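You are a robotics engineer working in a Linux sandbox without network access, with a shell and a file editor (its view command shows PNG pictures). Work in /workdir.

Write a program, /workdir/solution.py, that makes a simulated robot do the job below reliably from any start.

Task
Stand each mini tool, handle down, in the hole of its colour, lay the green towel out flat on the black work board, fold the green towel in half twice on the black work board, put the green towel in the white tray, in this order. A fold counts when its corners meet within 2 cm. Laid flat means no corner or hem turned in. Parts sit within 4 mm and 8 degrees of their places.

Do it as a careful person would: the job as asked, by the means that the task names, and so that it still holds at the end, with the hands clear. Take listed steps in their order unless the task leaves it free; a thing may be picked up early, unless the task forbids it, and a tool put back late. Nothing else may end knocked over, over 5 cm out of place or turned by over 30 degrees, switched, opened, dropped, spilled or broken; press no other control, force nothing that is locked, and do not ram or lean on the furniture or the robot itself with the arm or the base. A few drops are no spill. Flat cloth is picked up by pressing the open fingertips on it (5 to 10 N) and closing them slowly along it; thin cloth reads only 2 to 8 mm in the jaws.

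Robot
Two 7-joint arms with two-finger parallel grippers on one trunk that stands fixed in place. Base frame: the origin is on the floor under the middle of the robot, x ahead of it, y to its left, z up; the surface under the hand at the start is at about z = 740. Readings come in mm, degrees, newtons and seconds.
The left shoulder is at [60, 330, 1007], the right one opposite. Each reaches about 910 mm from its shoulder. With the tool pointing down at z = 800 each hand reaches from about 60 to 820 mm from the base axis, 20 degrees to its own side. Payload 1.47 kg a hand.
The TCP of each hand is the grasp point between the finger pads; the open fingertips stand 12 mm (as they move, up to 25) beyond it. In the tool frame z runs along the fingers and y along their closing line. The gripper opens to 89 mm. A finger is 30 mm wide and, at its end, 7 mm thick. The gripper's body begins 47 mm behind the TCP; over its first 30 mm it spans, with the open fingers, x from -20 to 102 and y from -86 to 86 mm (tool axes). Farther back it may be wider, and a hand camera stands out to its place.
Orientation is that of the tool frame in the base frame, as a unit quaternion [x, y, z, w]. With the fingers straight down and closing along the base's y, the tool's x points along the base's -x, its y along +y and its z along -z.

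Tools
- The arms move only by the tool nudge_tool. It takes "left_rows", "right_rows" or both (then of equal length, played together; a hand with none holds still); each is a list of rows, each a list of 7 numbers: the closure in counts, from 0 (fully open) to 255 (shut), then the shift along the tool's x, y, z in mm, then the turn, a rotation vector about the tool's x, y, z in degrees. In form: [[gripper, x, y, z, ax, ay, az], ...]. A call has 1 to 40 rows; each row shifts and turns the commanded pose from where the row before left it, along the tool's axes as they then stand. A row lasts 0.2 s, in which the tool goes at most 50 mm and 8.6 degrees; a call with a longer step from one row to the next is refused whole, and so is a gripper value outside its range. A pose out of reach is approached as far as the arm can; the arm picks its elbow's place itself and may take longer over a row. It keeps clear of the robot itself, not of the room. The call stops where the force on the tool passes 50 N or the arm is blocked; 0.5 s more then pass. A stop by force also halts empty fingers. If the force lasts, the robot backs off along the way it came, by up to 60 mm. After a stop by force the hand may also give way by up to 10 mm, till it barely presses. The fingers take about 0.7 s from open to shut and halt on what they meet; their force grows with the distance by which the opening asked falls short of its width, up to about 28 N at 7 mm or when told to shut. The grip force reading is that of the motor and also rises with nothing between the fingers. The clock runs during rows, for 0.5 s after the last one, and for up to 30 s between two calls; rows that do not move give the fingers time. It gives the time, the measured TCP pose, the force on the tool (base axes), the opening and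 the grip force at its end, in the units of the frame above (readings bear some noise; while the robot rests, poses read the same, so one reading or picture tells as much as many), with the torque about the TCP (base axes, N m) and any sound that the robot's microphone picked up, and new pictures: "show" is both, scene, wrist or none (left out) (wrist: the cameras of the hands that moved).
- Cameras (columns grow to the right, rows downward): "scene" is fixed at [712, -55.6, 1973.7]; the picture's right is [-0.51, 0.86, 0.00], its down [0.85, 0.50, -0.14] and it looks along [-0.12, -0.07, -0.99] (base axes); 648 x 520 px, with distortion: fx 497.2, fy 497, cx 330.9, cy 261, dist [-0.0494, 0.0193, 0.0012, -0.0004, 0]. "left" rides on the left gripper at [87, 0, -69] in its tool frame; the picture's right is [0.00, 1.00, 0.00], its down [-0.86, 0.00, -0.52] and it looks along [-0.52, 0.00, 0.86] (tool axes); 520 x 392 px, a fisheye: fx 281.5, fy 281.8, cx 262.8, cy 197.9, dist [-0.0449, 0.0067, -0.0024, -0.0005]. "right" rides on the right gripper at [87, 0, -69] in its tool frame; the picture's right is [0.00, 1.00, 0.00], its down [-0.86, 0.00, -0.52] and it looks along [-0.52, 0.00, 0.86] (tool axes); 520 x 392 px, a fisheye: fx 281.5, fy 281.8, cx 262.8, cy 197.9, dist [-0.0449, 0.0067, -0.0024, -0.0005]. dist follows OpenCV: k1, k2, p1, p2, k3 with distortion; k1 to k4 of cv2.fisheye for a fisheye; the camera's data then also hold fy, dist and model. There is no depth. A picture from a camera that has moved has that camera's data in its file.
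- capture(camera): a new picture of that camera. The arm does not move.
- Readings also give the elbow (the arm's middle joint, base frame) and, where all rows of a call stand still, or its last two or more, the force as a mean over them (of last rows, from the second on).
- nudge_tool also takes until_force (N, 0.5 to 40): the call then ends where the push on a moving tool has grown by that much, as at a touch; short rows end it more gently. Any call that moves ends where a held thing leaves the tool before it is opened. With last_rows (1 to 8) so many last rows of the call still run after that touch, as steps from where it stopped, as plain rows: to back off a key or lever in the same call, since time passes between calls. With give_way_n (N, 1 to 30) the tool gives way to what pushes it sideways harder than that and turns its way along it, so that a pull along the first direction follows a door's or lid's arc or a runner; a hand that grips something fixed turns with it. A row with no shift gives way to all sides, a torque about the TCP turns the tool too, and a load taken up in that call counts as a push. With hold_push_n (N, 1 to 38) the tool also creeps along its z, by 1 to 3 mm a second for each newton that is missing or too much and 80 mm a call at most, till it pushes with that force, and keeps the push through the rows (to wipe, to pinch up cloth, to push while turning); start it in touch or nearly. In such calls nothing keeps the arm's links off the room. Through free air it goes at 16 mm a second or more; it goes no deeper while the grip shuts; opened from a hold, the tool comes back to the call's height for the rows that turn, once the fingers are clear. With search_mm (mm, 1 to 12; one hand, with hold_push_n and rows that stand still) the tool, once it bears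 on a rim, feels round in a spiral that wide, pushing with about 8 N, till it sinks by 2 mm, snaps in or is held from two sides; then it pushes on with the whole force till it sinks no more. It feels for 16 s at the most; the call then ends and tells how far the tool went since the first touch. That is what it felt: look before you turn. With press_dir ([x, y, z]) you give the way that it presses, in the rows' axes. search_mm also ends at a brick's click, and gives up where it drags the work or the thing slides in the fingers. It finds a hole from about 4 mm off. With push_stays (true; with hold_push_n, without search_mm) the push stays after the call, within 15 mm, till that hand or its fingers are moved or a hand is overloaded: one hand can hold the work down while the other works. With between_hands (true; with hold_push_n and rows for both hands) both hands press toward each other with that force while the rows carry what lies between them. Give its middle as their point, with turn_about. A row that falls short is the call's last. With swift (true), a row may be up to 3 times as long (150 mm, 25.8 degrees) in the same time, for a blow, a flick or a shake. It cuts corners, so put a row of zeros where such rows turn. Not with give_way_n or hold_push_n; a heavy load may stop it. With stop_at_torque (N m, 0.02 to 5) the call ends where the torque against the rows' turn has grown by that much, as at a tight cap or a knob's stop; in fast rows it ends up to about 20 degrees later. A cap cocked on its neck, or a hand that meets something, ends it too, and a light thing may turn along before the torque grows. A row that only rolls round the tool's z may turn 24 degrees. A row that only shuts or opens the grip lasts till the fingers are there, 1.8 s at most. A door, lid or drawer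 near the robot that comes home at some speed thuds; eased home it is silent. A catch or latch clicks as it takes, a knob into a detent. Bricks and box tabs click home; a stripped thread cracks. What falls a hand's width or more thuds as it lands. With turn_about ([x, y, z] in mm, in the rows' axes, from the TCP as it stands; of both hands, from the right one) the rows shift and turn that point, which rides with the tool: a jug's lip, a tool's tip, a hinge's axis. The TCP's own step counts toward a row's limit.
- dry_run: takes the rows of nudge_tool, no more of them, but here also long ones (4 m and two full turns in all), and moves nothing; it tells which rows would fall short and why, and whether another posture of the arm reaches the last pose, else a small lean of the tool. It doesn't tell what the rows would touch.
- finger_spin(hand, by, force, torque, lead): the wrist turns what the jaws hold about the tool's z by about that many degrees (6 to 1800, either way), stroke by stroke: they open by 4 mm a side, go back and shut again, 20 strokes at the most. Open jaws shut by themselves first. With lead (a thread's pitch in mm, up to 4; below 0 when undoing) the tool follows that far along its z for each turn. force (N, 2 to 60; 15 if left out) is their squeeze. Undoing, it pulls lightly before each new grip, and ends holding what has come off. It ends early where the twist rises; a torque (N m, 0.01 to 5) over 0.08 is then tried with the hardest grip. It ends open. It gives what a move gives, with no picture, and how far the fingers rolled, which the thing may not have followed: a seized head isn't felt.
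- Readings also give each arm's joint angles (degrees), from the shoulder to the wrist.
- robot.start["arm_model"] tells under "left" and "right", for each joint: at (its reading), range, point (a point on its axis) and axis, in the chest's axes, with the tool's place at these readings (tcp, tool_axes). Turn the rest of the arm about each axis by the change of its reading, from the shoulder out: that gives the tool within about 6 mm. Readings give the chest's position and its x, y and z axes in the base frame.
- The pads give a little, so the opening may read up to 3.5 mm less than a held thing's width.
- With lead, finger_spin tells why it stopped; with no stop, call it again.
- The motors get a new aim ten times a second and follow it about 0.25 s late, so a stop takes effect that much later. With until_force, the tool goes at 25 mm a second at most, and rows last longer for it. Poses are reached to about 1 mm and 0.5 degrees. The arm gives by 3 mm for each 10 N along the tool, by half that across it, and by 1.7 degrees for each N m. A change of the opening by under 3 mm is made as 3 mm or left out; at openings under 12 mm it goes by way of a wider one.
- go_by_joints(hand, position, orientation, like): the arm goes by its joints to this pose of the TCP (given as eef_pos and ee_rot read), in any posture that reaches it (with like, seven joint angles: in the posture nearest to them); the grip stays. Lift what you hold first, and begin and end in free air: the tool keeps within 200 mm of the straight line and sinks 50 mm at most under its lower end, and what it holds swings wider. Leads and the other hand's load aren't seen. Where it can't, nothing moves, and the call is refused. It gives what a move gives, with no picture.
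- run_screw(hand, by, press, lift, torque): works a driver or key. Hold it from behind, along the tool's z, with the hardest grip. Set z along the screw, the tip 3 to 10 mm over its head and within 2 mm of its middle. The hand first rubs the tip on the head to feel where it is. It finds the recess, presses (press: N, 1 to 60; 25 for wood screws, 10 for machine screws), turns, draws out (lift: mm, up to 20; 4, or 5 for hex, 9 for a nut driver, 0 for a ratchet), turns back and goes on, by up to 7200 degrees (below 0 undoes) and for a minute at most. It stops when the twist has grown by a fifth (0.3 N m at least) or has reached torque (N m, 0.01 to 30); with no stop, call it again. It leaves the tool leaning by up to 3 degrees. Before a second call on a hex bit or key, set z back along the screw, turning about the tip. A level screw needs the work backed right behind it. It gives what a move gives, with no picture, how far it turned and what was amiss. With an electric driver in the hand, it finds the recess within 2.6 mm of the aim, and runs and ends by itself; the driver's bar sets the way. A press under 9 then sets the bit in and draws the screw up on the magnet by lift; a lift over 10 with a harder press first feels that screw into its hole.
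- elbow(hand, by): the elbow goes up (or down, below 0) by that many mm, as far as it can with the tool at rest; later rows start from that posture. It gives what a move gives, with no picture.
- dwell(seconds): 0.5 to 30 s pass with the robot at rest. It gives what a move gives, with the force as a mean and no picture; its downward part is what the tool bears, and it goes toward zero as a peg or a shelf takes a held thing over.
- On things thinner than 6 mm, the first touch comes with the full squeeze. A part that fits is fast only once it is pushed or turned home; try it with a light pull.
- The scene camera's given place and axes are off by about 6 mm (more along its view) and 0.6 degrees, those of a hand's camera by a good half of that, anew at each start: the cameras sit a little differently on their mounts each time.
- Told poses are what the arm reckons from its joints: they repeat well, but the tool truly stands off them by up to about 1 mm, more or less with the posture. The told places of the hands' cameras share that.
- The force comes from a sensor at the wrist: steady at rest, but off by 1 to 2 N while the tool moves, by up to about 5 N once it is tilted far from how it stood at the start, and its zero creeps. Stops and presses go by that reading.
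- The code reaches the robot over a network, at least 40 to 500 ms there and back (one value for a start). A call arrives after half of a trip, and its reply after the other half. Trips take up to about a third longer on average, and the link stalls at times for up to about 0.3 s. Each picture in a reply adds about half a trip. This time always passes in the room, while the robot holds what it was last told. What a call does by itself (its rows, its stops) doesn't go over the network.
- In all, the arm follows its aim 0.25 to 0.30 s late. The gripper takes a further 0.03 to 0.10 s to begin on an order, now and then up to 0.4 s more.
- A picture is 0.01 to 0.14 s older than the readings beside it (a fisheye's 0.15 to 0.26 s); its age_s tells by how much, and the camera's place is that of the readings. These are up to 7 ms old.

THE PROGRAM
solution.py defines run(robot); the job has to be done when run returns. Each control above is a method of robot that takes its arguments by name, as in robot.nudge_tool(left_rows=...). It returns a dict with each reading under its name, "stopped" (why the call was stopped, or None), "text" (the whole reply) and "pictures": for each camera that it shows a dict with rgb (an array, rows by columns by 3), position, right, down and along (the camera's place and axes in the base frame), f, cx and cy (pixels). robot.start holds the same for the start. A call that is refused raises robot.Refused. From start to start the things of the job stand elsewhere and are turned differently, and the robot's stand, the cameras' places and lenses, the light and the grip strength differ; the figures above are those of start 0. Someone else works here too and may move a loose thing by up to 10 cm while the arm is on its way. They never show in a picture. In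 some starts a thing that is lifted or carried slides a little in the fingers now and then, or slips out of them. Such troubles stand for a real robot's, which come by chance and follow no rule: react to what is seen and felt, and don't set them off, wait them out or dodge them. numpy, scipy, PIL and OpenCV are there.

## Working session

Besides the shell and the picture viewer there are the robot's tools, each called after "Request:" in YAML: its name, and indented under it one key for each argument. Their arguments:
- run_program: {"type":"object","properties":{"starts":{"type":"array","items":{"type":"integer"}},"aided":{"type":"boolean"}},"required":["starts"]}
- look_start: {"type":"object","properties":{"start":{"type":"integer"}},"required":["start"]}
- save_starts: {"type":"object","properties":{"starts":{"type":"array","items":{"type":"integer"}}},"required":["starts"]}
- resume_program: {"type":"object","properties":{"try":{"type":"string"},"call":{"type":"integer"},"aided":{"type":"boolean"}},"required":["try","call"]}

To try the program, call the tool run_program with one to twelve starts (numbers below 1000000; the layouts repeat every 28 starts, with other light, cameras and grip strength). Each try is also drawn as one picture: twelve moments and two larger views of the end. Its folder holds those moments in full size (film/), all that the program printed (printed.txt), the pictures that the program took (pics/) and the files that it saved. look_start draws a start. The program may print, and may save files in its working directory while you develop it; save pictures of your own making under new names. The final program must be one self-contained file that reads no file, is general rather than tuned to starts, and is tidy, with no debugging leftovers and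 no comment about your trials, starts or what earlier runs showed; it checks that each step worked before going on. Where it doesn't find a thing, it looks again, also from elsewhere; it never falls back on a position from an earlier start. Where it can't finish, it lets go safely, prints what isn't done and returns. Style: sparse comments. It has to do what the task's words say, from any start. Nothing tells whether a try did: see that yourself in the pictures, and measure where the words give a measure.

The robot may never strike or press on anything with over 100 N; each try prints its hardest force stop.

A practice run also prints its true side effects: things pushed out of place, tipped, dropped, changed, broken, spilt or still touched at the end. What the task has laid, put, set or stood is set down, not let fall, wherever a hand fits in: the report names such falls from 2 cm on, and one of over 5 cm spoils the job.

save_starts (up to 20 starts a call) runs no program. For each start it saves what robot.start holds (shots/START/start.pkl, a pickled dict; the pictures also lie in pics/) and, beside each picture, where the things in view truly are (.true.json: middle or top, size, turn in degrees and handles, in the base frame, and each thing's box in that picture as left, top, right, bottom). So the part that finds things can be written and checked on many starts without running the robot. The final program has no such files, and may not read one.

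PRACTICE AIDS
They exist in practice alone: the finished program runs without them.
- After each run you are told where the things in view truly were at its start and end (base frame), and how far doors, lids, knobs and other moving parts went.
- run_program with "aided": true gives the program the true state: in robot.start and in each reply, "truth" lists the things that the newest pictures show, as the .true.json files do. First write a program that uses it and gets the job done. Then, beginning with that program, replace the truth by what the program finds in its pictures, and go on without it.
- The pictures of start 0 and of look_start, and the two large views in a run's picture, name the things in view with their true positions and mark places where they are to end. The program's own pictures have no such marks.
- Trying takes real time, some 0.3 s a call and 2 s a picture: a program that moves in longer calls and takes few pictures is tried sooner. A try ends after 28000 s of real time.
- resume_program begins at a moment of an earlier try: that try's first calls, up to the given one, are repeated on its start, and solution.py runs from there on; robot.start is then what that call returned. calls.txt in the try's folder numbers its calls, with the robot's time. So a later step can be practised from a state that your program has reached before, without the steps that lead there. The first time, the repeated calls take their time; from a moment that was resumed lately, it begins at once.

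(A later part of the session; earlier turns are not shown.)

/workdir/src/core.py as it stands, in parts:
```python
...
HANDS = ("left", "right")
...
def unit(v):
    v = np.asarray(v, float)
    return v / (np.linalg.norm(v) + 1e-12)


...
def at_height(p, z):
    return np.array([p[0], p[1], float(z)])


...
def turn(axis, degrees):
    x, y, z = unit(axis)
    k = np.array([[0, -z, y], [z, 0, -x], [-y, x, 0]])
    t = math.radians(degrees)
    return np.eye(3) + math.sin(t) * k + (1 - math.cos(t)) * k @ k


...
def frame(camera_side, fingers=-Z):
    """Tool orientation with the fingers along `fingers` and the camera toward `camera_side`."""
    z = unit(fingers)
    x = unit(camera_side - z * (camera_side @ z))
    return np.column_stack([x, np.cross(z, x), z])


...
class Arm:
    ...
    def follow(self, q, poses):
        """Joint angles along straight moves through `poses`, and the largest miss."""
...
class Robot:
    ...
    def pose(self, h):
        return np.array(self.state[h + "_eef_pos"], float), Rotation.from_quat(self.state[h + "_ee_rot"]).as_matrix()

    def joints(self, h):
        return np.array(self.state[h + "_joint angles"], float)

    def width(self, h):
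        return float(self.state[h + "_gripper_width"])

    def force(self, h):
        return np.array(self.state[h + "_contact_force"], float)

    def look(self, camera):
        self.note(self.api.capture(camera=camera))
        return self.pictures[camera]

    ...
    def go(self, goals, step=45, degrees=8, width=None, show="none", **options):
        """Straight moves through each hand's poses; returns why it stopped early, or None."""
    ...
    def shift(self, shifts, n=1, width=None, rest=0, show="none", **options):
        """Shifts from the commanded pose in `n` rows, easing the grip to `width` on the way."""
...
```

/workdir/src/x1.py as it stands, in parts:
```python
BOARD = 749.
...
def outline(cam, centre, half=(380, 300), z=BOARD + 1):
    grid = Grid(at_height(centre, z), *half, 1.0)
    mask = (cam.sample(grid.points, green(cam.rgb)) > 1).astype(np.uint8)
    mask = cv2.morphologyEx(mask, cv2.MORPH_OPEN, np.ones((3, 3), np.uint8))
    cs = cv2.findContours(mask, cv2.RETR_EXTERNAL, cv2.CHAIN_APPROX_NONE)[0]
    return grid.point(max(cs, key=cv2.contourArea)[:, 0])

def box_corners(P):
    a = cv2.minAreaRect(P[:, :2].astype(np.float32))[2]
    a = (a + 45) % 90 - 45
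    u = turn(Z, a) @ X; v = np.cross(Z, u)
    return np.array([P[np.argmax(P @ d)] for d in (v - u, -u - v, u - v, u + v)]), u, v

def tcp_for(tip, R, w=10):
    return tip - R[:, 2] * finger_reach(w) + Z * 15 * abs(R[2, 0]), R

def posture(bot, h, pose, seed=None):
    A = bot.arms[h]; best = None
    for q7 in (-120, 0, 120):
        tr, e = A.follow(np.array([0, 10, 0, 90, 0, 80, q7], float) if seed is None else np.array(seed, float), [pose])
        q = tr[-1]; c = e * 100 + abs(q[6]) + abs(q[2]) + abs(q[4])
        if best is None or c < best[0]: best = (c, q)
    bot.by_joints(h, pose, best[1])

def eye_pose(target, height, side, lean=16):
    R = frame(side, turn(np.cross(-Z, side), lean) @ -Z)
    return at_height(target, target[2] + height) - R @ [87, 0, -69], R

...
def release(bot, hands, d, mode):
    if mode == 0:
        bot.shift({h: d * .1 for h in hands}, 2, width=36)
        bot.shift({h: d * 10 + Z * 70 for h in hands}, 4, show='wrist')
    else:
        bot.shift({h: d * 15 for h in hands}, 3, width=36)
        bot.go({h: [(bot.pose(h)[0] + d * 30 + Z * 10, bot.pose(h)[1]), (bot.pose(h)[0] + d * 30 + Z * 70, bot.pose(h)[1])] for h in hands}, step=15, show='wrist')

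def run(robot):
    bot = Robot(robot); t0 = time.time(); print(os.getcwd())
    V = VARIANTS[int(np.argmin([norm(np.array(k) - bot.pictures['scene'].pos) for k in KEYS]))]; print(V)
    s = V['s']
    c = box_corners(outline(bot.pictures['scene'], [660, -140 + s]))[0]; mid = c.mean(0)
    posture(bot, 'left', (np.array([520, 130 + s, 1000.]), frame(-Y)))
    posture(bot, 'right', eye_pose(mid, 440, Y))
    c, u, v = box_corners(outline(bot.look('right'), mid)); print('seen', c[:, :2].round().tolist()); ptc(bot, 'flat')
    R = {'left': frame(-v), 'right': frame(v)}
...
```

View /workdir/tmp/s.png

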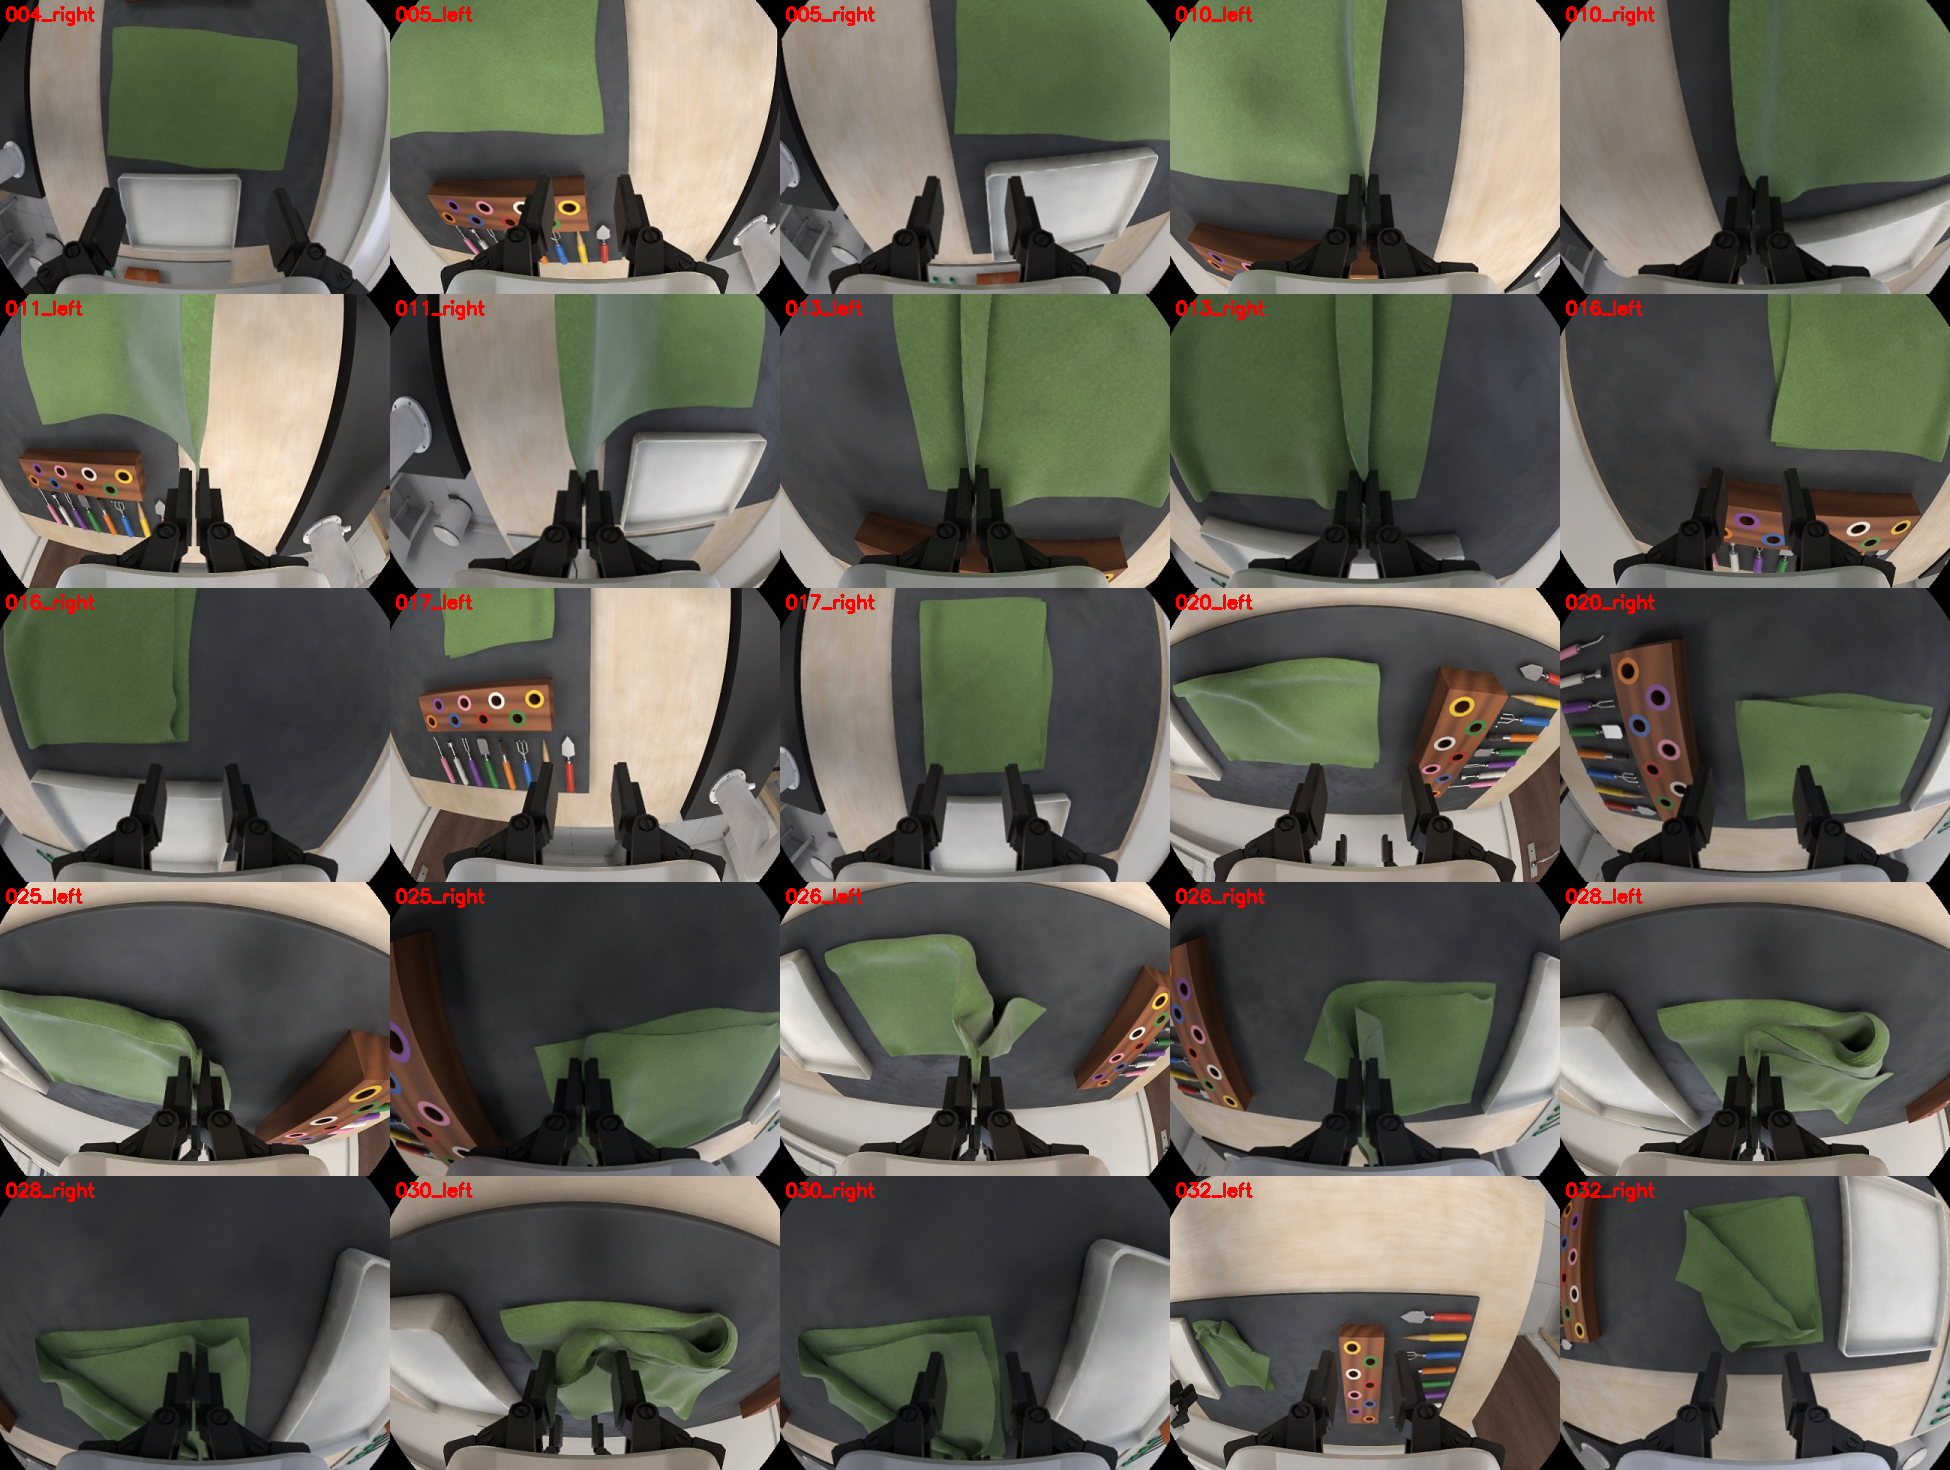

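```bash
cd /workdir/src; cat > dbg.py <<'E'


import os, pickle, time, builtins
np.set_printoptions(precision=1, suppress=True, linewidth=170)
TRUTH = {}
START = int(os.getcwd().split('start')[-1].split('_')[0]) if 'start' in os.getcwd() else -1
def log(*a):
    with open('log.txt', 'a') as f: builtins.print(*a, file=f)
_note = Robot.note
def _note2(self, reply):
    for t in reply.get("truth") or []:
        if "centre" in t: TRUTH[t["name"]] = t
    if reply.get("stopped"): log("   stopped:", reply["stopped"][:70])
    return _note(self, reply)
Robot.note = _note2
def tc():
    return np.array(TRUTH["green towel"]["own_corners"], float) if "green towel" in TRUTH else np.zeros((4, 3))
def ptc(bot, tag):
    log(tag, "t", bot.state["t"], "true", tc().astype(int).tolist())
def sh(bot, tag, hands=HANDS):
    log(tag, " | ".join("%s p%s F%s w%.1f g%.0f" % (h[0], bot.pose(h)[0], bot.force(h), bot.width(h), bot.state[h + "_grasp_force"]) for h in hands))
def dump(name, obj):
    pickle.dump(obj, open(name + ".pkl", "wb"))
E
cat > mkx.py <<'E'
import sys,json
V={int(k):v for k,v in json.load(open(sys.argv[1])).items()}
S=json.load(open('/workdir/src/S.json'))
for k in V: V[k]['s']=S[str(k%28)]
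src=''.join(open('/workdir/src/'+f).read() for f in sys.argv[2:])
src+=f'''
VARIANTS={V}
_run=run
def run(robot):
    try: _run(robot)
    except Exception:
        import traceback; log(traceback.format_exc()[-700:]); print('CRASH')
'''
open('/workdir/solution.py','w').write(src); compile(src,'s','exec'); print('built',list(V))
E
python3 - <<'E'
s=open('x1.py').read()
open('xc.py','w').write(s[:s.index('def run(robot)')]+'''
def top_pinch(bot, spots, w, push, n=8, d=None):
    # spots: hand -> (centre point, R)
    poses = {h: tcp_for(p, R, w) for h, (p, R) in spots.items()}
    bot.go({h: [(p + Z * 35, R), (p + Z * 2, R)] for h, (p, R) in poses.items()}, width={h: w for h in spots})
    bot.shift({h: 0 * Z for h in spots}, 5, hold_push_n=push)
    sh(bot, ' pressed', list(spots))
    bot.shift({h: X * .1 if d is None else d * (w - 6) / 2 for h in spots}, n, width=0, rest=3, hold_push_n=push)
    sh(bot, ' pinched', list(spots))
    bot.shift({h: Z * (20 + push * .3) for h in spots}, 2)

def fold1(bot, V):
    s = V['s']
    c = box_corners(outline(bot.pictures['scene'], [660, -140 + s]))[0]; mid = c.mean(0)
    posture(bot, 'left', (np.array([520, 130 + s, 1000.]), frame(-Y)))
    posture(bot, 'right', eye_pose(np.array([min(mid[0], 620), mid[1], mid[2]]), 420, Y))
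    c, u, v = box_corners(outline(bot.look('right'), mid)); ptc(bot, 'flat')
    R = {'left': frame(-v), 'right': frame(v)}
    edge = {'left': c[0] - v * 20 + u * 2, 'right': c[1] + v * 20 + u * 2}
    w, ins = V.get('w1', 40), V.get('in1', 9)
    bot.go({h: [(at_height(edge[h] + u * 20, 900), R[h])] for h in HANDS}, show='wrist', width={h: w for h in HANDS})
    for h, sg in zip(HANDS, (1, -1)):
        P = outline(bot.pictures[h], edge[h], (90, 90)); k = P[np.argmax(P @ (sg * v - u))]
        edge[h] = k - sg * v * 22 + u * 1
    top_pinch(bot, {h: (edge[h] + u * (ins + w / 2), R[h]) for h in HANDS}, w, 7)
    flap = w + ins - 7 + V.get('df1', 0)
    yc = -165 + s; R = {'left': frame(-Y), 'right': frame(Y)}; ys = {'left': yc + 126, 'right': yc - 126}
    xh = 680 - (423 - flap) + 115
    bot.go({h: [tcp_for(np.array([min(edge[h][0] + 20, xh + 60), (ys[h] + edge[h][1]) / 2, BOARD + 130]), R[h]), tcp_for(np.array([xh, ys[h], BOARD + 175]), R[h])] for h in HANDS}, step=20, show='wrist')
    far = {}
    for h, sg in zip(HANDS, (1, -1)):
        P = outline(bot.pictures[h], [xh + 280, ys[h]], (130, 100)); far[h] = P[np.argmax(P @ (sg * Y + X))]
    log('far', far['left'], far['right']); ptc(bot, 'up')
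    v = unit(far['left'] - far['right']); u = np.cross(v, Z); m = (far['left'] + far['right']) / 2
    goals = {}
    for h, sg in zip(HANDS, (1, -1)):
        end = m + sg * v * 126 - u * flap; Rh = frame(-sg * v)
        for lean in range(0, 40, 4):
            Re = turn(v, -lean) @ Rh
            if bot.arms[h].follow(bot.joints(h), [tcp_for(end + u * 45 + Z * 8, Re)])[1] < 2: break
        Rm = turn(v, -lean / 2) @ Rh
        goals[h] = [tcp_for(end - u * 130 + Z * 135, Rm), tcp_for(end - u * 55 + Z * 65, Re), tcp_for(end - u * 12 + Z * 24, Re), tcp_for(end + Z * 8, Re)]
    bot.go(goals, step=18)
    release(bot, HANDS, u, V.get('rel', 1)); t = tc(); ptc(bot, 'fold1')
    log('GAP1', t[0] - t[3], t[1] - t[2])
    return u, v
''')
import json
V={}
combos=[(50,25,8),(50,35,8),(65,7,10),(65,15,10),(65,25,10),(80,7,14),(80,15,14),(80,25,14),(88,7,16),(88,7,6),(35,30,6),(65,7,3)]
for i,(w,f,n) in enumerate(combos): V[11+28*i]=dict(w=w,f=f,n=n,rel=i%2,w1=[40,34,46][i%3])
json.dump(V,open('v.json','w'))
E
cat > x2.py <<'E'

def run(robot):
    bot = Robot(robot); V = VARIANTS[START]; log(V)
    u, v = fold1(bot, V)
    for rep in range(2):
        t = tc(); w = V['w']
        spots = {}
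        for h, sg, a, b in (('left', 1, 0, 3), ('right', -1, 1, 2)):
            k = t[a] if t[a] @ u < t[b] @ u else t[b]
            spots[h] = (at_height(k - u * (w / 2 + 12) - sg * v * 28, BOARD + 3), frame(-sg * v))
        top_pinch(bot, spots, w, V['f'], V['n'])
        bot.shift({h: Z * 30 for h in HANDS}, 2, show='wrist'); t = tc()
        log('TEST', V['w'], V['f'], V['n'], 'w', bot.width('left'), bot.width('right'), 'z L', t[0, 2], t[3, 2], 'z R', t[1, 2], t[2, 2])
        bot.shift({h: -Z * 42 - u * w / 2 * .5 for h in HANDS}, 3)
        release(bot, HANDS, u, 1); t = tc(); log('GAP', t[0] - t[3], t[1] - t[2])
E
python3 mkx.py v.json core.py dbg.py xc.py x2.py
```

```text
built [11, 39, 67, 95, 123, 151, 179, 207, 235, 263, 291, 319]
```

Request:
run_program:
  starts: [11,39,67,95,123,151,179,207,235,263,291,319]
  aided: true

```text
start 11: the program ran to its end; ended at 69 s after 28 calls; force stops 0; side effects: none; picture: runs/011_start11/film.png
truly, at the start (base frame, mm): mini trowel middle [485.0, 230.0, 756.0], turned 179.0 degrees; mini dibber middle [529.0, 234.0, 756.0], turned 179.0 degrees; mini rake middle [573.0, 232.0, 758.0], turned 179.0 degrees; mini brush middle [617.0, 236.0, 756.0], turned 178.0 degrees; mini spade middle [661.0, 234.0, 756.0], turned 179.0 degrees; mini lifter middle [705.0, 233.0, 756.0], turned 179.0 degrees; mini tamper middle [749.0, 238.0, 756.0], turned 179.0 degrees; mini pick middle [793.0, 232.0, 756.0], turned 180.0 degrees; green towel middle [680.0, -180.0, 750.0], its own corners [[477.0, -7.0, 750.0], [453.0, -306.0, 752.0], [874.0, -345.0, 750.0], [898.0, -46.0, 750.0]], 100% lying open; black work board top [725.0, -135.0, 749.0], turned -90.0 degrees; tray top [625.0, -460.0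, 753.0], turned -90.0 degrees
truly, at the end (base frame, mm): mini trowel middle [485.0, 230.0, 756.0], turned 179.0 degrees; mini dibber middle [529.0, 234.0, 756.0], turned 179.0 degrees; mini rake middle [573.0, 232.0, 758.0], turned 179.0 degrees; mini brush middle [617.0, 236.0, 756.0], turned 178.0 degrees; mini spade middle [661.0, 234.0, 756.0], turned 179.0 degrees; mini lifter middle [705.0, 233.0, 756.0], turned 179.0 degrees; mini tamper middle [749.0, 238.0, 756.0], turned 179.0 degrees; mini pick middle [793.0, 232.0, 756.0], turned 180.0 degrees; green towel middle [630.0, -161.0, 752.0], its own corners [[700.0, -6.0, 750.0], [710.0, -303.0, 751.0], [700.0, -316.0, 750.0], [746.0, -34.0, 750.0]], 49% lying open; black work board top [725.0, -135.0, 749.0], turned -90.0 degrees; tray top [625.0, -460.0, 753.0], turned -90.0 degrees; black work board middle [725.0, -135.0, 744.0], turned -90.0 degrees; tool block middle [640.0, 93.0, 769.0], turned 0.0 degrees; white tray middle [625.0, -460.0, 764.0], turned -90.0 degrees

start 39: the program ran to its end; ended at 88 s after 28 calls; force stops 2, the hardest at 50 N; side effects: none; picture: runs/011_start39/film.png
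truly, at the start (base frame, mm): mini trowel middle [485.0, 230.0, 756.0], turned 179.0 degrees; mini dibber middle [529.0, 234.0, 756.0], turned 179.0 degrees; mini rake middle [573.0, 232.0, 758.0], turned 179.0 degrees; mini brush middle [617.0, 236.0, 756.0], turned 178.0 degrees; mini spade middle [661.0, 234.0, 756.0], turned 179.0 degrees; mini lifter middle [705.0, 233.0, 756.0], turned 179.0 degrees; mini tamper middle [749.0, 238.0, 756.0], turned 179.0 degrees; mini pick middle [793.0, 232.0, 756.0], turned 180.0 degrees; green towel middle [680.0, -180.0, 750.0], its own corners [[477.0, -7.0, 750.0], [453.0, -306.0, 752.0], [874.0, -345.0, 750.0], [898.0, -46.0, 750.0]], 100% lying open; black work board top [725.0, -135.0, 749.0], turned -90.0 degrees; tray top [625.0, -460.0, 753.0], turned -90.0 degrees; tool block middle [640.0, 93.0, 769.0], turned 0.0 degrees; black work board middle [725.0, -135.0, 744.0], turned -90.0 degrees
truly, at the end (base frame, mm): mini trowel middle [485.0, 230.0, 756.0], turned 179.0 degrees; mini dibber middle [529.0, 234.0, 756.0], turned 179.0 degrees; mini rake middle [573.0, 232.0, 758.0], turned 179.0 degrees; mini brush middle [617.0, 236.0, 756.0], turned 178.0 degrees; mini spade middle [661.0, 234.0, 756.0], turned 179.0 degrees; mini lifter middle [705.0, 233.0, 756.0], turned 179.0 degrees; mini tamper middle [749.0, 238.0, 756.0], turned 179.0 degrees; mini pick middle [793.0, 232.0, 756.0], turned 180.0 degrees; green towel middle [643.0, -158.0, 750.0], its own corners [[428.0, -8.0, 742.0], [433.0, -304.0, 750.0], [852.0, -302.0, 750.0], [841.0, -2.0, 750.0]], 100% lying open; black work board top [725.0, -135.0, 749.0], turned -90.0 degrees; tray top [625.0, -460.0, 753.0], turned -90.0 degrees; tool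 block middle [640.0, 93.0, 769.0], turned 0.0 degrees; white tray middle [625.0, -460.0, 764.0], turned -90.0 degrees; black work board middle [725.0, -135.0, 744.0], turned -90.0 degrees

start 67: the program ran to its end; ended at 69 s after 28 calls; force stops 0; side effects: none; picture: runs/011_start67/film.png
truly, at the start (base frame, mm): mini trowel middle [485.0, 230.0, 756.0], turned 179.0 degrees; mini dibber middle [529.0, 234.0, 756.0], turned 179.0 degrees; mini rake middle [573.0, 232.0, 758.0], turned 179.0 degrees; mini brush middle [617.0, 236.0, 756.0], turned 178.0 degrees; mini spade middle [661.0, 234.0, 756.0], turned 179.0 degrees; mini lifter middle [705.0, 233.0, 756.0], turned 179.0 degrees; mini tamper middle [749.0, 238.0, 756.0], turned 179.0 degrees; mini pick middle [793.0, 232.0, 756.0], turned 180.0 degrees; green towel middle [680.0, -180.0, 750.0], its own corners [[477.0, -7.0, 750.0], [453.0, -306.0, 752.0], [874.0, -345.0, 750.0], [898.0, -46.0, 750.0]], 100% lying open; black work board top [725.0, -135.0, 749.0], turned -90.0 degrees; tray top [625.0, -460.0, 753.0], turned -90.0 degrees
truly, at the end (base frame, mm): mini trowel middle [485.0, 230.0, 756.0], turned 179.0 degrees; mini dibber middle [529.0, 234.0, 756.0], turned 179.0 degrees; mini rake middle [573.0, 232.0, 758.0], turned 179.0 degrees; mini brush middle [617.0, 236.0, 756.0], turned 178.0 degrees; mini spade middle [661.0, 234.0, 756.0], turned 179.0 degrees; mini lifter middle [705.0, 233.0, 756.0], turned 179.0 degrees; mini tamper middle [749.0, 238.0, 756.0], turned 179.0 degrees; mini pick middle [793.0, 232.0, 756.0], turned 180.0 degrees; green towel middle [610.0, -163.0, 755.0], its own corners [[673.0, -27.0, 752.0], [614.0, -312.0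, 756.0], [701.0, -290.0, 750.0], [671.0, -13.0, 750.0]], 39% lying open; black work board top [725.0, -135.0, 749.0], turned -90.0 degrees; tray top [625.0, -460.0, 753.0], turned -90.0 degrees; black work board middle [725.0, -135.0, 744.0], turned -90.0 degrees; tool block middle [640.0, 93.0, 769.0], turned 0.0 degrees; white tray middle [625.0, -460.0, 764.0], turned -90.0 degrees

start 95: the program ran to its end; ended at 66 s after 28 calls; force stops 0; side effects: none; picture: runs/011_start95/film.png
truly, at the start (base frame, mm): mini trowel middle [485.0, 230.0, 756.0], turned 179.0 degrees; mini dibber middle [529.0, 234.0, 756.0], turned 179.0 degrees; mini rake middle [573.0, 232.0, 758.0], turned 179.0 degrees; mini brush middle [617.0, 236.0, 756.0], turned 178.0 degrees; mini spade middle [661.0, 234.0, 756.0], turned 179.0 degrees; mini lifter middle [705.0, 233.0, 756.0], turned 179.0 degrees; mini tamper middle [749.0, 238.0, 756.0], turned 179.0 degrees; mini pick middle [793.0, 232.0, 756.0], turned 180.0 degrees; green towel middle [680.0, -180.0, 750.0], its own corners [[477.0, -7.0, 750.0], [453.0, -306.0, 752.0], [874.0, -345.0, 750.0], [898.0, -46.0, 750.0]], 100% lying open; black work board top [725.0, -135.0, 749.0], turned -90.0 degrees; tray top [625.0, -460.0, 753.0], turned -90.0 degrees; tool block middle [640.0, 93.0, 769.0], turned 0.0 degrees; black work board middle [725.0, -135.0, 744.0], turned -90.0 degrees; white tray middle [625.0, -460.0, 764.0], turned -90.0 degrees
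truly, at the end (base frame, mm): mini trowel middle [485.0, 230.0, 756.0], turned 179.0 degrees; mini dibber middle [529.0, 234.0, 756.0], turned 179.0 degrees; mini rake middle [573.0, 232.0, 758.0], turned 179.0 degrees; mini brush middle [617.0, 236.0, 756.0], turned 178.0 degrees; mini spade middle [661.0, 234.0, 756.0], turned 179.0 degrees; mini lifter middle [705.0, 233.0, 756.0], turned 179.0 degrees; mini tamper middle [749.0, 238.0, 756.0], turned 179.0 degrees; mini pick middle [793.0, 232.0, 756.0], turned 180.0 degrees; green towel middle [602.0, -187.0, 756.0], its own corners [[634.0, -30.0, 756.0], [616.0, -326.0, 757.0], [658.0, -339.0, 750.0], [695.0, -48.0, 750.0]], 39% lying open; black work board top [725.0, -135.0, 749.0], turned -90.0 degrees; tray top [625.0, -460.0, 753.0], turned -90.0 degrees; black work board middle [725.0, -135.0, 744.0], turned -90.0 degrees; tool block middle [640.0, 93.0, 769.0], turned 0.0 degrees; white tray middle [625.0, -460.0, 764.0], turned -90.0 degrees

start 123: the program ran to its end; ended at 110 s after 28 calls; force stops 1, the hardest at 50 N; side effects: none; picture: runs/011_start123/film.png
truly, at the start (base frame, mm): mini trowel middle [485.0, 230.0, 756.0], turned 179.0 degrees; mini dibber middle [529.0, 234.0, 756.0], turned 179.0 degrees; mini rake middle [573.0, 232.0, 758.0], turned 179.0 degrees; mini brush middle [617.0, 236.0, 756.0], turned 178.0 degrees; mini spade middle [661.0, 233.0, 756.0], turned 179.0 degrees; mini lifter middle [705.0, 233.0, 756.0], turned 179.0 degrees; mini tamper middle [749.0, 237.0, 756.0], turned 179.0 degrees; mini pick middle [793.0, 232.0, 756.0], turned 180.0 degrees; green towel middle [680.0, -180.0, 750.0], its own corners [[477.0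, -7.0, 750.0], [453.0, -307.0, 752.0], [874.0, -345.0, 750.0], [898.0, -46.0, 750.0]], 100% lying open; black work board top [725.0, -135.0, 749.0], turned -90.0 degrees; tray top [625.0, -460.0, 753.0], turned -90.0 degrees
truly, at the end (base frame, mm): mini trowel middle [485.0, 230.0, 756.0], turned 179.0 degrees; mini dibber middle [529.0, 234.0, 756.0], turned 179.0 degrees; mini rake middle [573.0, 232.0, 758.0], turned 179.0 degrees; mini brush middle [617.0, 236.0, 756.0], turned 178.0 degrees; mini spade middle [661.0, 233.0, 756.0], turned 179.0 degrees; mini lifter middle [705.0, 233.0, 756.0], turned 179.0 degrees; mini tamper middle [749.0, 237.0, 756.0], turned 179.0 degrees; mini pick middle [793.0, 232.0, 756.0], turned 180.0 degrees; green towel middle [653.0, -252.0, 759.0], its own corners [[521.0, -304.0, 750.0], [729.0, -340.0, 753.0], [708.0, -353.0, 786.0], [749.0, -91.0, 750.0]], 42% lying open; black work board top [725.0, -135.0, 749.0], turned -90.0 degrees; tray top [630.0, -465.0, 753.0], turned -89.0 degrees; white tray middle [630.0, -465.0, 764.0], turned -89.0 degrees; black work board middle [725.0, -135.0, 744.0], turned -90.0 degrees; tool block middle [640.0, 93.0, 769.0], turned 0.0 degrees

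start 151: the program ran to its end; ended at 62 s after 28 calls; force stops 0; side effects: none; picture: runs/011_start151/film.png
truly, at the start (base frame, mm): mini trowel middle [485.0, 230.0, 756.0], turned 179.0 degrees; mini dibber middle [529.0, 234.0, 756.0], turned 179.0 degrees; mini rake middle [573.0, 232.0, 758.0], turned 179.0 degrees; mini brush middle [617.0, 236.0, 756.0], turned 178.0 degrees; mini spade middle [661.0, 234.0, 756.0], turned 179.0 degrees; mini lifter middle [705.0, 233.0, 756.0], turned 179.0 degrees; mini tamper middle [749.0, 238.0, 756.0], turned 179.0 degrees; mini pick middle [793.0, 232.0, 756.0], turned 180.0 degrees; green towel middle [680.0, -180.0, 750.0], its own corners [[477.0, -7.0, 750.0], [453.0, -306.0, 752.0], [874.0, -345.0, 750.0], [898.0, -46.0, 750.0]], 100% lying open; black work board top [725.0, -135.0, 749.0], turned -90.0 degrees; tray top [625.0, -460.0, 753.0], turned -90.0 degrees; white tray middle [625.0, -460.0, 764.0], turned -90.0 degrees; black work board middle [725.0, -135.0, 744.0], turned -90.0 degrees
truly, at the end (base frame, mm): mini trowel middle [485.0, 230.0, 756.0], turned 179.0 degrees; mini dibber middle [529.0, 234.0, 756.0], turned 179.0 degrees; mini rake middle [573.0, 232.0, 758.0], turned 179.0 degrees; mini brush middle [617.0, 236.0, 756.0], turned 178.0 degrees; mini spade middle [661.0, 234.0, 756.0], turned 179.0 degrees; mini lifter middle [705.0, 233.0, 756.0], turned 179.0 degrees; mini tamper middle [749.0, 238.0, 756.0], turned 179.0 degrees; mini pick middle [793.0, 232.0, 756.0], turned 180.0 degrees; green towel middle [577.0, -171.0, 760.0], its own corners [[626.0, -15.0, 750.0], [631.0, -306.0, 750.0], [615.0, -298.0, 750.0], [599.0, -12.0, 750.0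]], 25% lying open; black work board top [725.0, -135.0, 749.0], turned -90.0 degrees; tray top [625.0, -460.0, 753.0], turned -90.0 degrees; tool block middle [640.0, 93.0, 769.0], turned 0.0 degrees; black work board middle [725.0, -135.0, 744.0], turned -90.0 degrees; white tray middle [625.0, -460.0, 764.0], turned -90.0 degrees

start 179: the program ran to its end; ended at 121 s after 28 calls; force stops 1, the hardest at 51 N; side effects: td towel is still touched; picture: runs/011_start179/film.png
truly, at the start (base frame, mm): mini trowel middle [485.0, 230.0, 756.0], turned 179.0 degrees; mini dibber middle [529.0, 234.0, 756.0], turned 179.0 degrees; mini rake middle [573.0, 232.0, 758.0], turned 179.0 degrees; mini brush middle [617.0, 236.0, 756.0], turned 178.0 degrees; mini spade middle [661.0, 233.0, 756.0], turned 179.0 degrees; mini lifter middle [705.0, 233.0, 756.0], turned 179.0 degrees; mini tamper middle [749.0, 237.0, 756.0], turned 179.0 degrees; mini pick middle [793.0, 232.0, 756.0], turned 180.0 degrees; green towel middle [680.0, -180.0, 750.0], its own corners [[477.0, -7.0, 750.0], [453.0, -307.0, 752.0], [874.0, -345.0, 750.0], [898.0, -46.0, 750.0]], 100% lying open; black work board top [725.0, -135.0, 749.0], turned -90.0 degrees; tray top [625.0, -460.0, 753.0], turned -90.0 degrees; tool block middle [640.0, 93.0, 769.0], turned 0.0 degrees
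truly, at the end (base frame, mm): mini trowel middle [485.0, 230.0, 756.0], turned 179.0 degrees; mini dibber middle [529.0, 234.0, 756.0], turned 179.0 degrees; mini rake middle [573.0, 232.0, 758.0], turned 179.0 degrees; mini brush middle [617.0, 236.0, 756.0], turned 178.0 degrees; mini spade middle [661.0, 233.0, 756.0], turned 179.0 degrees; mini lifter middle [705.0, 233.0, 756.0], turned 179.0 degrees; mini tamper middle [749.0, 237.0, 756.0], turned 179.0 degrees; mini pick middle [793.0, 232.0, 756.0], turned 180.0 degrees; green towel middle [638.0, -211.0, 759.0], its own corners [[682.0, -59.0, 758.0], [683.0, -346.0, 750.0], [674.0, -349.0, 750.0], [684.0, -64.0, 750.0]], 30% lying open; black work board top [725.0, -135.0, 749.0], turned -90.0 degrees; tray top [625.0, -460.0, 753.0], turned -90.0 degrees; black work board middle [725.0, -135.0, 744.0], turned -90.0 degrees; white tray middle [625.0, -460.0, 764.0], turned -90.0 degrees; tool block middle [640.0, 93.0, 769.0], turned 0.0 degrees

start 207: the program ran to its end; ended at 211 s after 28 calls; force stops 2, the hardest at 52 N; side effects: td board is still touched; td towel is still touched; picture: runs/011_start207/film.png
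truly, at the start (base frame, mm): mini trowel middle [485.0, 230.0, 756.0], turned 179.0 degrees; mini dibber middle [529.0, 234.0, 756.0], turned 179.0 degrees; mini rake middle [573.0, 232.0, 758.0], turned 179.0 degrees; mini brush middle [617.0, 236.0, 756.0], turned 178.0 degrees; mini spade middle [661.0, 234.0, 756.0], turned 179.0 degrees; mini lifter middle [705.0, 233.0, 756.0], turned 179.0 degrees; mini tamper middle [749.0, 238.0, 756.0], turned 179.0 degrees; mini pick middle [793.0, 232.0, 756.0], turned 180.0 degrees; green towel middle [680.0, -180.0, 750.0], its own corners [[477.0, -7.0, 750.0], [453.0, -306.0, 752.0], [874.0, -345.0, 750.0], [898.0, -46.0, 750.0]], 100% lying open; black work board top [725.0, -135.0, 749.0], turned -90.0 degrees; tray top [625.0, -460.0, 753.0], turned -90.0 degrees; black work board middle [725.0, -135.0, 744.0], turned -90.0 degrees; white tray middle [625.0, -460.0, 764.0], turned -90.0 degrees
truly, at the end (base frame, mm): mini trowel middle [487.0, 228.0, 757.0], turned 0.0 degrees; mini dibber middle [531.0, 232.0, 757.0], turned 0.0 degrees; mini rake middle [575.0, 230.0, 758.0], turned 0.0 degrees; mini brush middle [619.0, 235.0, 757.0], turned 0.0 degrees; mini spade middle [663.0, 232.0, 757.0], turned 0.0 degrees; mini lifter middle [707.0, 232.0, 757.0], turned 0.0 degrees; mini tamper middle [751.0, 237.0, 757.0], turned 0.0 degrees; mini pick middle [797.0, 232.0, 757.0], turned -180.0 degrees; green towel middle [682.0, -262.0, 762.0], its own corners [[548.0, -251.0, 751.0], [777.0, -381.0, 787.0], [803.0, -298.0, 761.0], [747.0, -73.0, 750.0]], 48% lying open; black work board top [730.0, -136.0, 749.0], turned -90.0 degrees; tray top [653.0, -458.0, 753.0], turned -92.0 degrees; white tray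 middle [653.0, -458.0, 764.0], turned -92.0 degrees; black work board middle [730.0, -136.0, 744.0], turned -90.0 degrees; tool block middle [643.0, 92.0, 769.0], turned 0.0 degrees

start 235: the program ran to its end; ended at 79 s after 28 calls; force stops 0; side effects: none; picture: runs/011_start235/film.png
truly, at the start (base frame, mm): mini trowel middle [485.0, 230.0, 756.0], turned 179.0 degrees; mini dibber middle [529.0, 234.0, 756.0], turned 179.0 degrees; mini rake middle [573.0, 232.0, 758.0], turned 179.0 degrees; mini brush middle [617.0, 236.0, 756.0], turned 178.0 degrees; mini spade middle [661.0, 234.0, 756.0], turned 179.0 degrees; mini lifter middle [705.0, 233.0, 756.0], turned 179.0 degrees; mini tamper middle [749.0, 238.0, 756.0], turned 179.0 degrees; mini pick middle [793.0, 232.0, 756.0], turned 180.0 degrees; green towel middle [680.0, -180.0, 750.0], its own corners [[477.0, -7.0, 750.0], [453.0, -306.0, 752.0], [874.0, -345.0, 750.0], [898.0, -46.0, 750.0]], 100% lying open; black work board top [725.0, -135.0, 749.0], turned -90.0 degrees; tray top [625.0, -460.0, 753.0], turned -90.0 degrees; white tray middle [625.0, -460.0, 764.0], turned -90.0 degrees; black work board middle [725.0, -135.0, 744.0], turned -90.0 degrees; tool block middle [640.0, 93.0, 769.0], turned 0.0 degrees
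truly, at the end (base frame, mm): mini trowel middle [485.0, 230.0, 756.0], turned 179.0 degrees; mini dibber middle [529.0, 234.0, 756.0], turned 179.0 degrees; mini rake middle [573.0, 232.0, 758.0], turned 179.0 degrees; mini brush middle [617.0, 236.0, 756.0], turned 178.0 degrees; mini spade middle [661.0, 234.0, 756.0], turned 179.0 degrees; mini lifter middle [705.0, 233.0, 756.0], turned 179.0 degrees; mini tamper middle [749.0, 238.0, 756.0], turned 179.0 degrees; mini pick middle [793.0, 232.0, 756.0], turned 180.0 degrees; green towel middle [594.0, -176.0, 763.0], its own corners [[619.0, -25.0, 751.0], [641.0, -312.0, 750.0], [608.0, -320.0, 750.0], [616.0, -34.0, 750.0]], 21% lying open; black work board top [725.0, -135.0, 749.0], turned -90.0 degrees; tray top [625.0, -460.0, 753.0], turned -90.0 degrees; tool block middle [640.0, 93.0, 769.0], turned 0.0 degrees; black work board middle [725.0, -135.0, 744.0], turned -90.0 degrees; white tray middle [625.0, -460.0, 764.0], turned -90.0 degrees

start 263: the program ran to its end; ended at 75 s after 28 calls; force stops 0; side effects: none; picture: runs/011_start263/film.png
truly, at the start (base frame, mm): mini trowel middle [485.0, 230.0, 756.0], turned 179.0 degrees; mini dibber middle [529.0, 234.0, 756.0], turned 179.0 degrees; mini rake middle [573.0, 232.0, 758.0], turned 179.0 degrees; mini brush middle [617.0, 236.0, 756.0], turned 178.0 degrees; mini spade middle [661.0, 234.0, 756.0], turned 179.0 degrees; mini lifter middle [705.0, 233.0, 756.0], turned 179.0 degrees; mini tamper middle [749.0, 238.0, 756.0], turned 179.0 degrees; mini pick middle [793.0, 232.0, 756.0], turned 180.0 degrees; green towel middle [680.0, -180.0, 750.0], its own corners [[477.0, -7.0, 750.0], [453.0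, -306.0, 752.0], [874.0, -345.0, 750.0], [898.0, -46.0, 750.0]], 100% lying open; black work board top [725.0, -135.0, 749.0], turned -90.0 degrees; tray top [625.0, -460.0, 753.0], turned -90.0 degrees; white tray middle [625.0, -460.0, 764.0], turned -90.0 degrees; black work board middle [725.0, -135.0, 744.0], turned -90.0 degrees; tool block middle [640.0, 93.0, 769.0], turned 0.0 degrees
truly, at the end (base frame, mm): mini trowel middle [485.0, 230.0, 756.0], turned 179.0 degrees; mini dibber middle [529.0, 234.0, 756.0], turned 179.0 degrees; mini rake middle [573.0, 232.0, 758.0], turned 179.0 degrees; mini brush middle [617.0, 236.0, 756.0], turned 178.0 degrees; mini spade middle [661.0, 234.0, 756.0], turned 179.0 degrees; mini lifter middle [705.0, 233.0, 756.0], turned 179.0 degrees; mini tamper middle [749.0, 238.0, 756.0], turned 179.0 degrees; mini pick middle [793.0, 232.0, 756.0], turned 180.0 degrees; green towel middle [563.0, -175.0, 758.0], its own corners [[613.0, -21.0, 756.0], [549.0, -311.0, 753.0], [620.0, -317.0, 750.0], [595.0, -29.0, 750.0]], 29% lying open; black work board top [725.0, -135.0, 749.0], turned -90.0 degrees; tray top [625.0, -460.0, 753.0], turned -90.0 degrees; tool block middle [640.0, 93.0, 769.0], turned 0.0 degrees; black work board middle [725.0, -135.0, 744.0], turned -90.0 degrees; white tray middle [625.0, -460.0, 764.0], turned -90.0 degrees

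start 291: the program ran to its end; ended at 60 s after 28 calls; force stops 1, the hardest at 50 N; side effects: td tray is still touched; td towel is still touched; picture: runs/011_start291/film.png
truly, at the start (base frame, mm): mini trowel middle [485.0, 230.0, 756.0], turned 179.0 degrees; mini dibber middle [529.0, 234.0, 756.0], turned 179.0 degrees; mini rake middle [573.0, 232.0, 758.0], turned 179.0 degrees; mini brush middle [617.0, 236.0, 756.0], turned 178.0 degrees; mini spade middle [661.0, 234.0, 756.0], turned 179.0 degrees; mini lifter middle [705.0, 233.0, 756.0], turned 179.0 degrees; mini tamper middle [749.0, 238.0, 756.0], turned 179.0 degrees; mini pick middle [793.0, 232.0, 756.0], turned 180.0 degrees; green towel middle [680.0, -180.0, 750.0], its own corners [[477.0, -7.0, 750.0], [453.0, -306.0, 752.0], [874.0, -345.0, 750.0], [898.0, -46.0, 750.0]], 100% lying open; black work board top [725.0, -135.0, 749.0], turned -90.0 degrees; tray top [625.0, -460.0, 753.0], turned -90.0 degrees
truly, at the end (base frame, mm): mini trowel middle [485.0, 230.0, 756.0], turned 179.0 degrees; mini dibber middle [529.0, 234.0, 756.0], turned 179.0 degrees; mini rake middle [573.0, 232.0, 758.0], turned 179.0 degrees; mini brush middle [617.0, 236.0, 756.0], turned 178.0 degrees; mini spade middle [661.0, 234.0, 756.0], turned 179.0 degrees; mini lifter middle [705.0, 233.0, 756.0], turned 179.0 degrees; mini tamper middle [749.0, 238.0, 756.0], turned 179.0 degrees; mini pick middle [793.0, 232.0, 756.0], turned 180.0 degrees; green towel middle [692.0, -277.0, 762.0], its own corners [[534.0, -326.0, 752.0], [773.0, -363.0, 753.0], [835.0, -339.0, 752.0], [685.0, -82.0, 750.0]], 46% lying open; black work board top [725.0, -135.0, 749.0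], turned -90.0 degrees; tray top [660.0, -436.0, 753.0], turned -89.0 degrees; black work board middle [725.0, -135.0, 744.0], turned -90.0 degrees; white tray middle [660.0, -436.0, 764.0], turned -89.0 degrees; tool block middle [640.0, 93.0, 769.0], turned 0.0 degrees

start 319: the program ran to its end; ended at 61 s after 28 calls; force stops 0; side effects: none; picture: runs/011_start319/film.png
truly, at the start (base frame, mm): mini trowel middle [485.0, 230.0, 756.0], turned 179.0 degrees; mini dibber middle [529.0, 234.0, 756.0], turned 179.0 degrees; mini rake middle [573.0, 232.0, 758.0], turned 179.0 degrees; mini brush middle [617.0, 236.0, 756.0], turned 178.0 degrees; mini spade middle [661.0, 234.0, 756.0], turned 179.0 degrees; mini lifter middle [705.0, 233.0, 756.0], turned 179.0 degrees; mini tamper middle [749.0, 238.0, 756.0], turned 179.0 degrees; mini pick middle [793.0, 232.0, 756.0], turned 180.0 degrees; green towel middle [680.0, -180.0, 750.0], its own corners [[477.0, -7.0, 750.0], [453.0, -306.0, 752.0], [874.0, -345.0, 750.0], [898.0, -46.0, 750.0]], 100% lying open; black work board top [725.0, -135.0, 749.0], turned -90.0 degrees; tray top [625.0, -460.0, 753.0], turned -90.0 degrees; tool block middle [640.0, 93.0, 769.0], turned 0.0 degrees
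truly, at the end (base frame, mm): mini trowel middle [485.0, 230.0, 756.0], turned 179.0 degrees; mini rake middle [573.0, 232.0, 758.0], turned 179.0 degrees; mini brush middle [617.0, 236.0, 756.0], turned 178.0 degrees; mini spade middle [661.0, 234.0, 756.0], turned 179.0 degrees; mini lifter middle [705.0, 233.0, 756.0], turned 179.0 degrees; mini tamper middle [749.0, 238.0, 756.0], turned 179.0 degrees; mini pick middle [793.0, 232.0, 756.0], turned 180.0 degrees; green towel middle [620.0, -174.0, 759.0], its own corners [[679.0, -27.0, 750.0], [660.0, -283.0, 752.0], [658.0, -329.0, 750.0], [706.0, -42.0, 750.0]], 34% lying open; black work board top [725.0, -135.0, 749.0], turned -90.0 degrees; tray top [625.0, -460.0, 753.0], turned -90.0 degrees; black work board middle [725.0, -135.0, 744.0], turned -90.0 degrees; tool block middle [640.0, 93.0, 769.0], turned 0.0 degrees; white tray middle [625.0, -460.0, 764.0], turned -90.0 degrees
```

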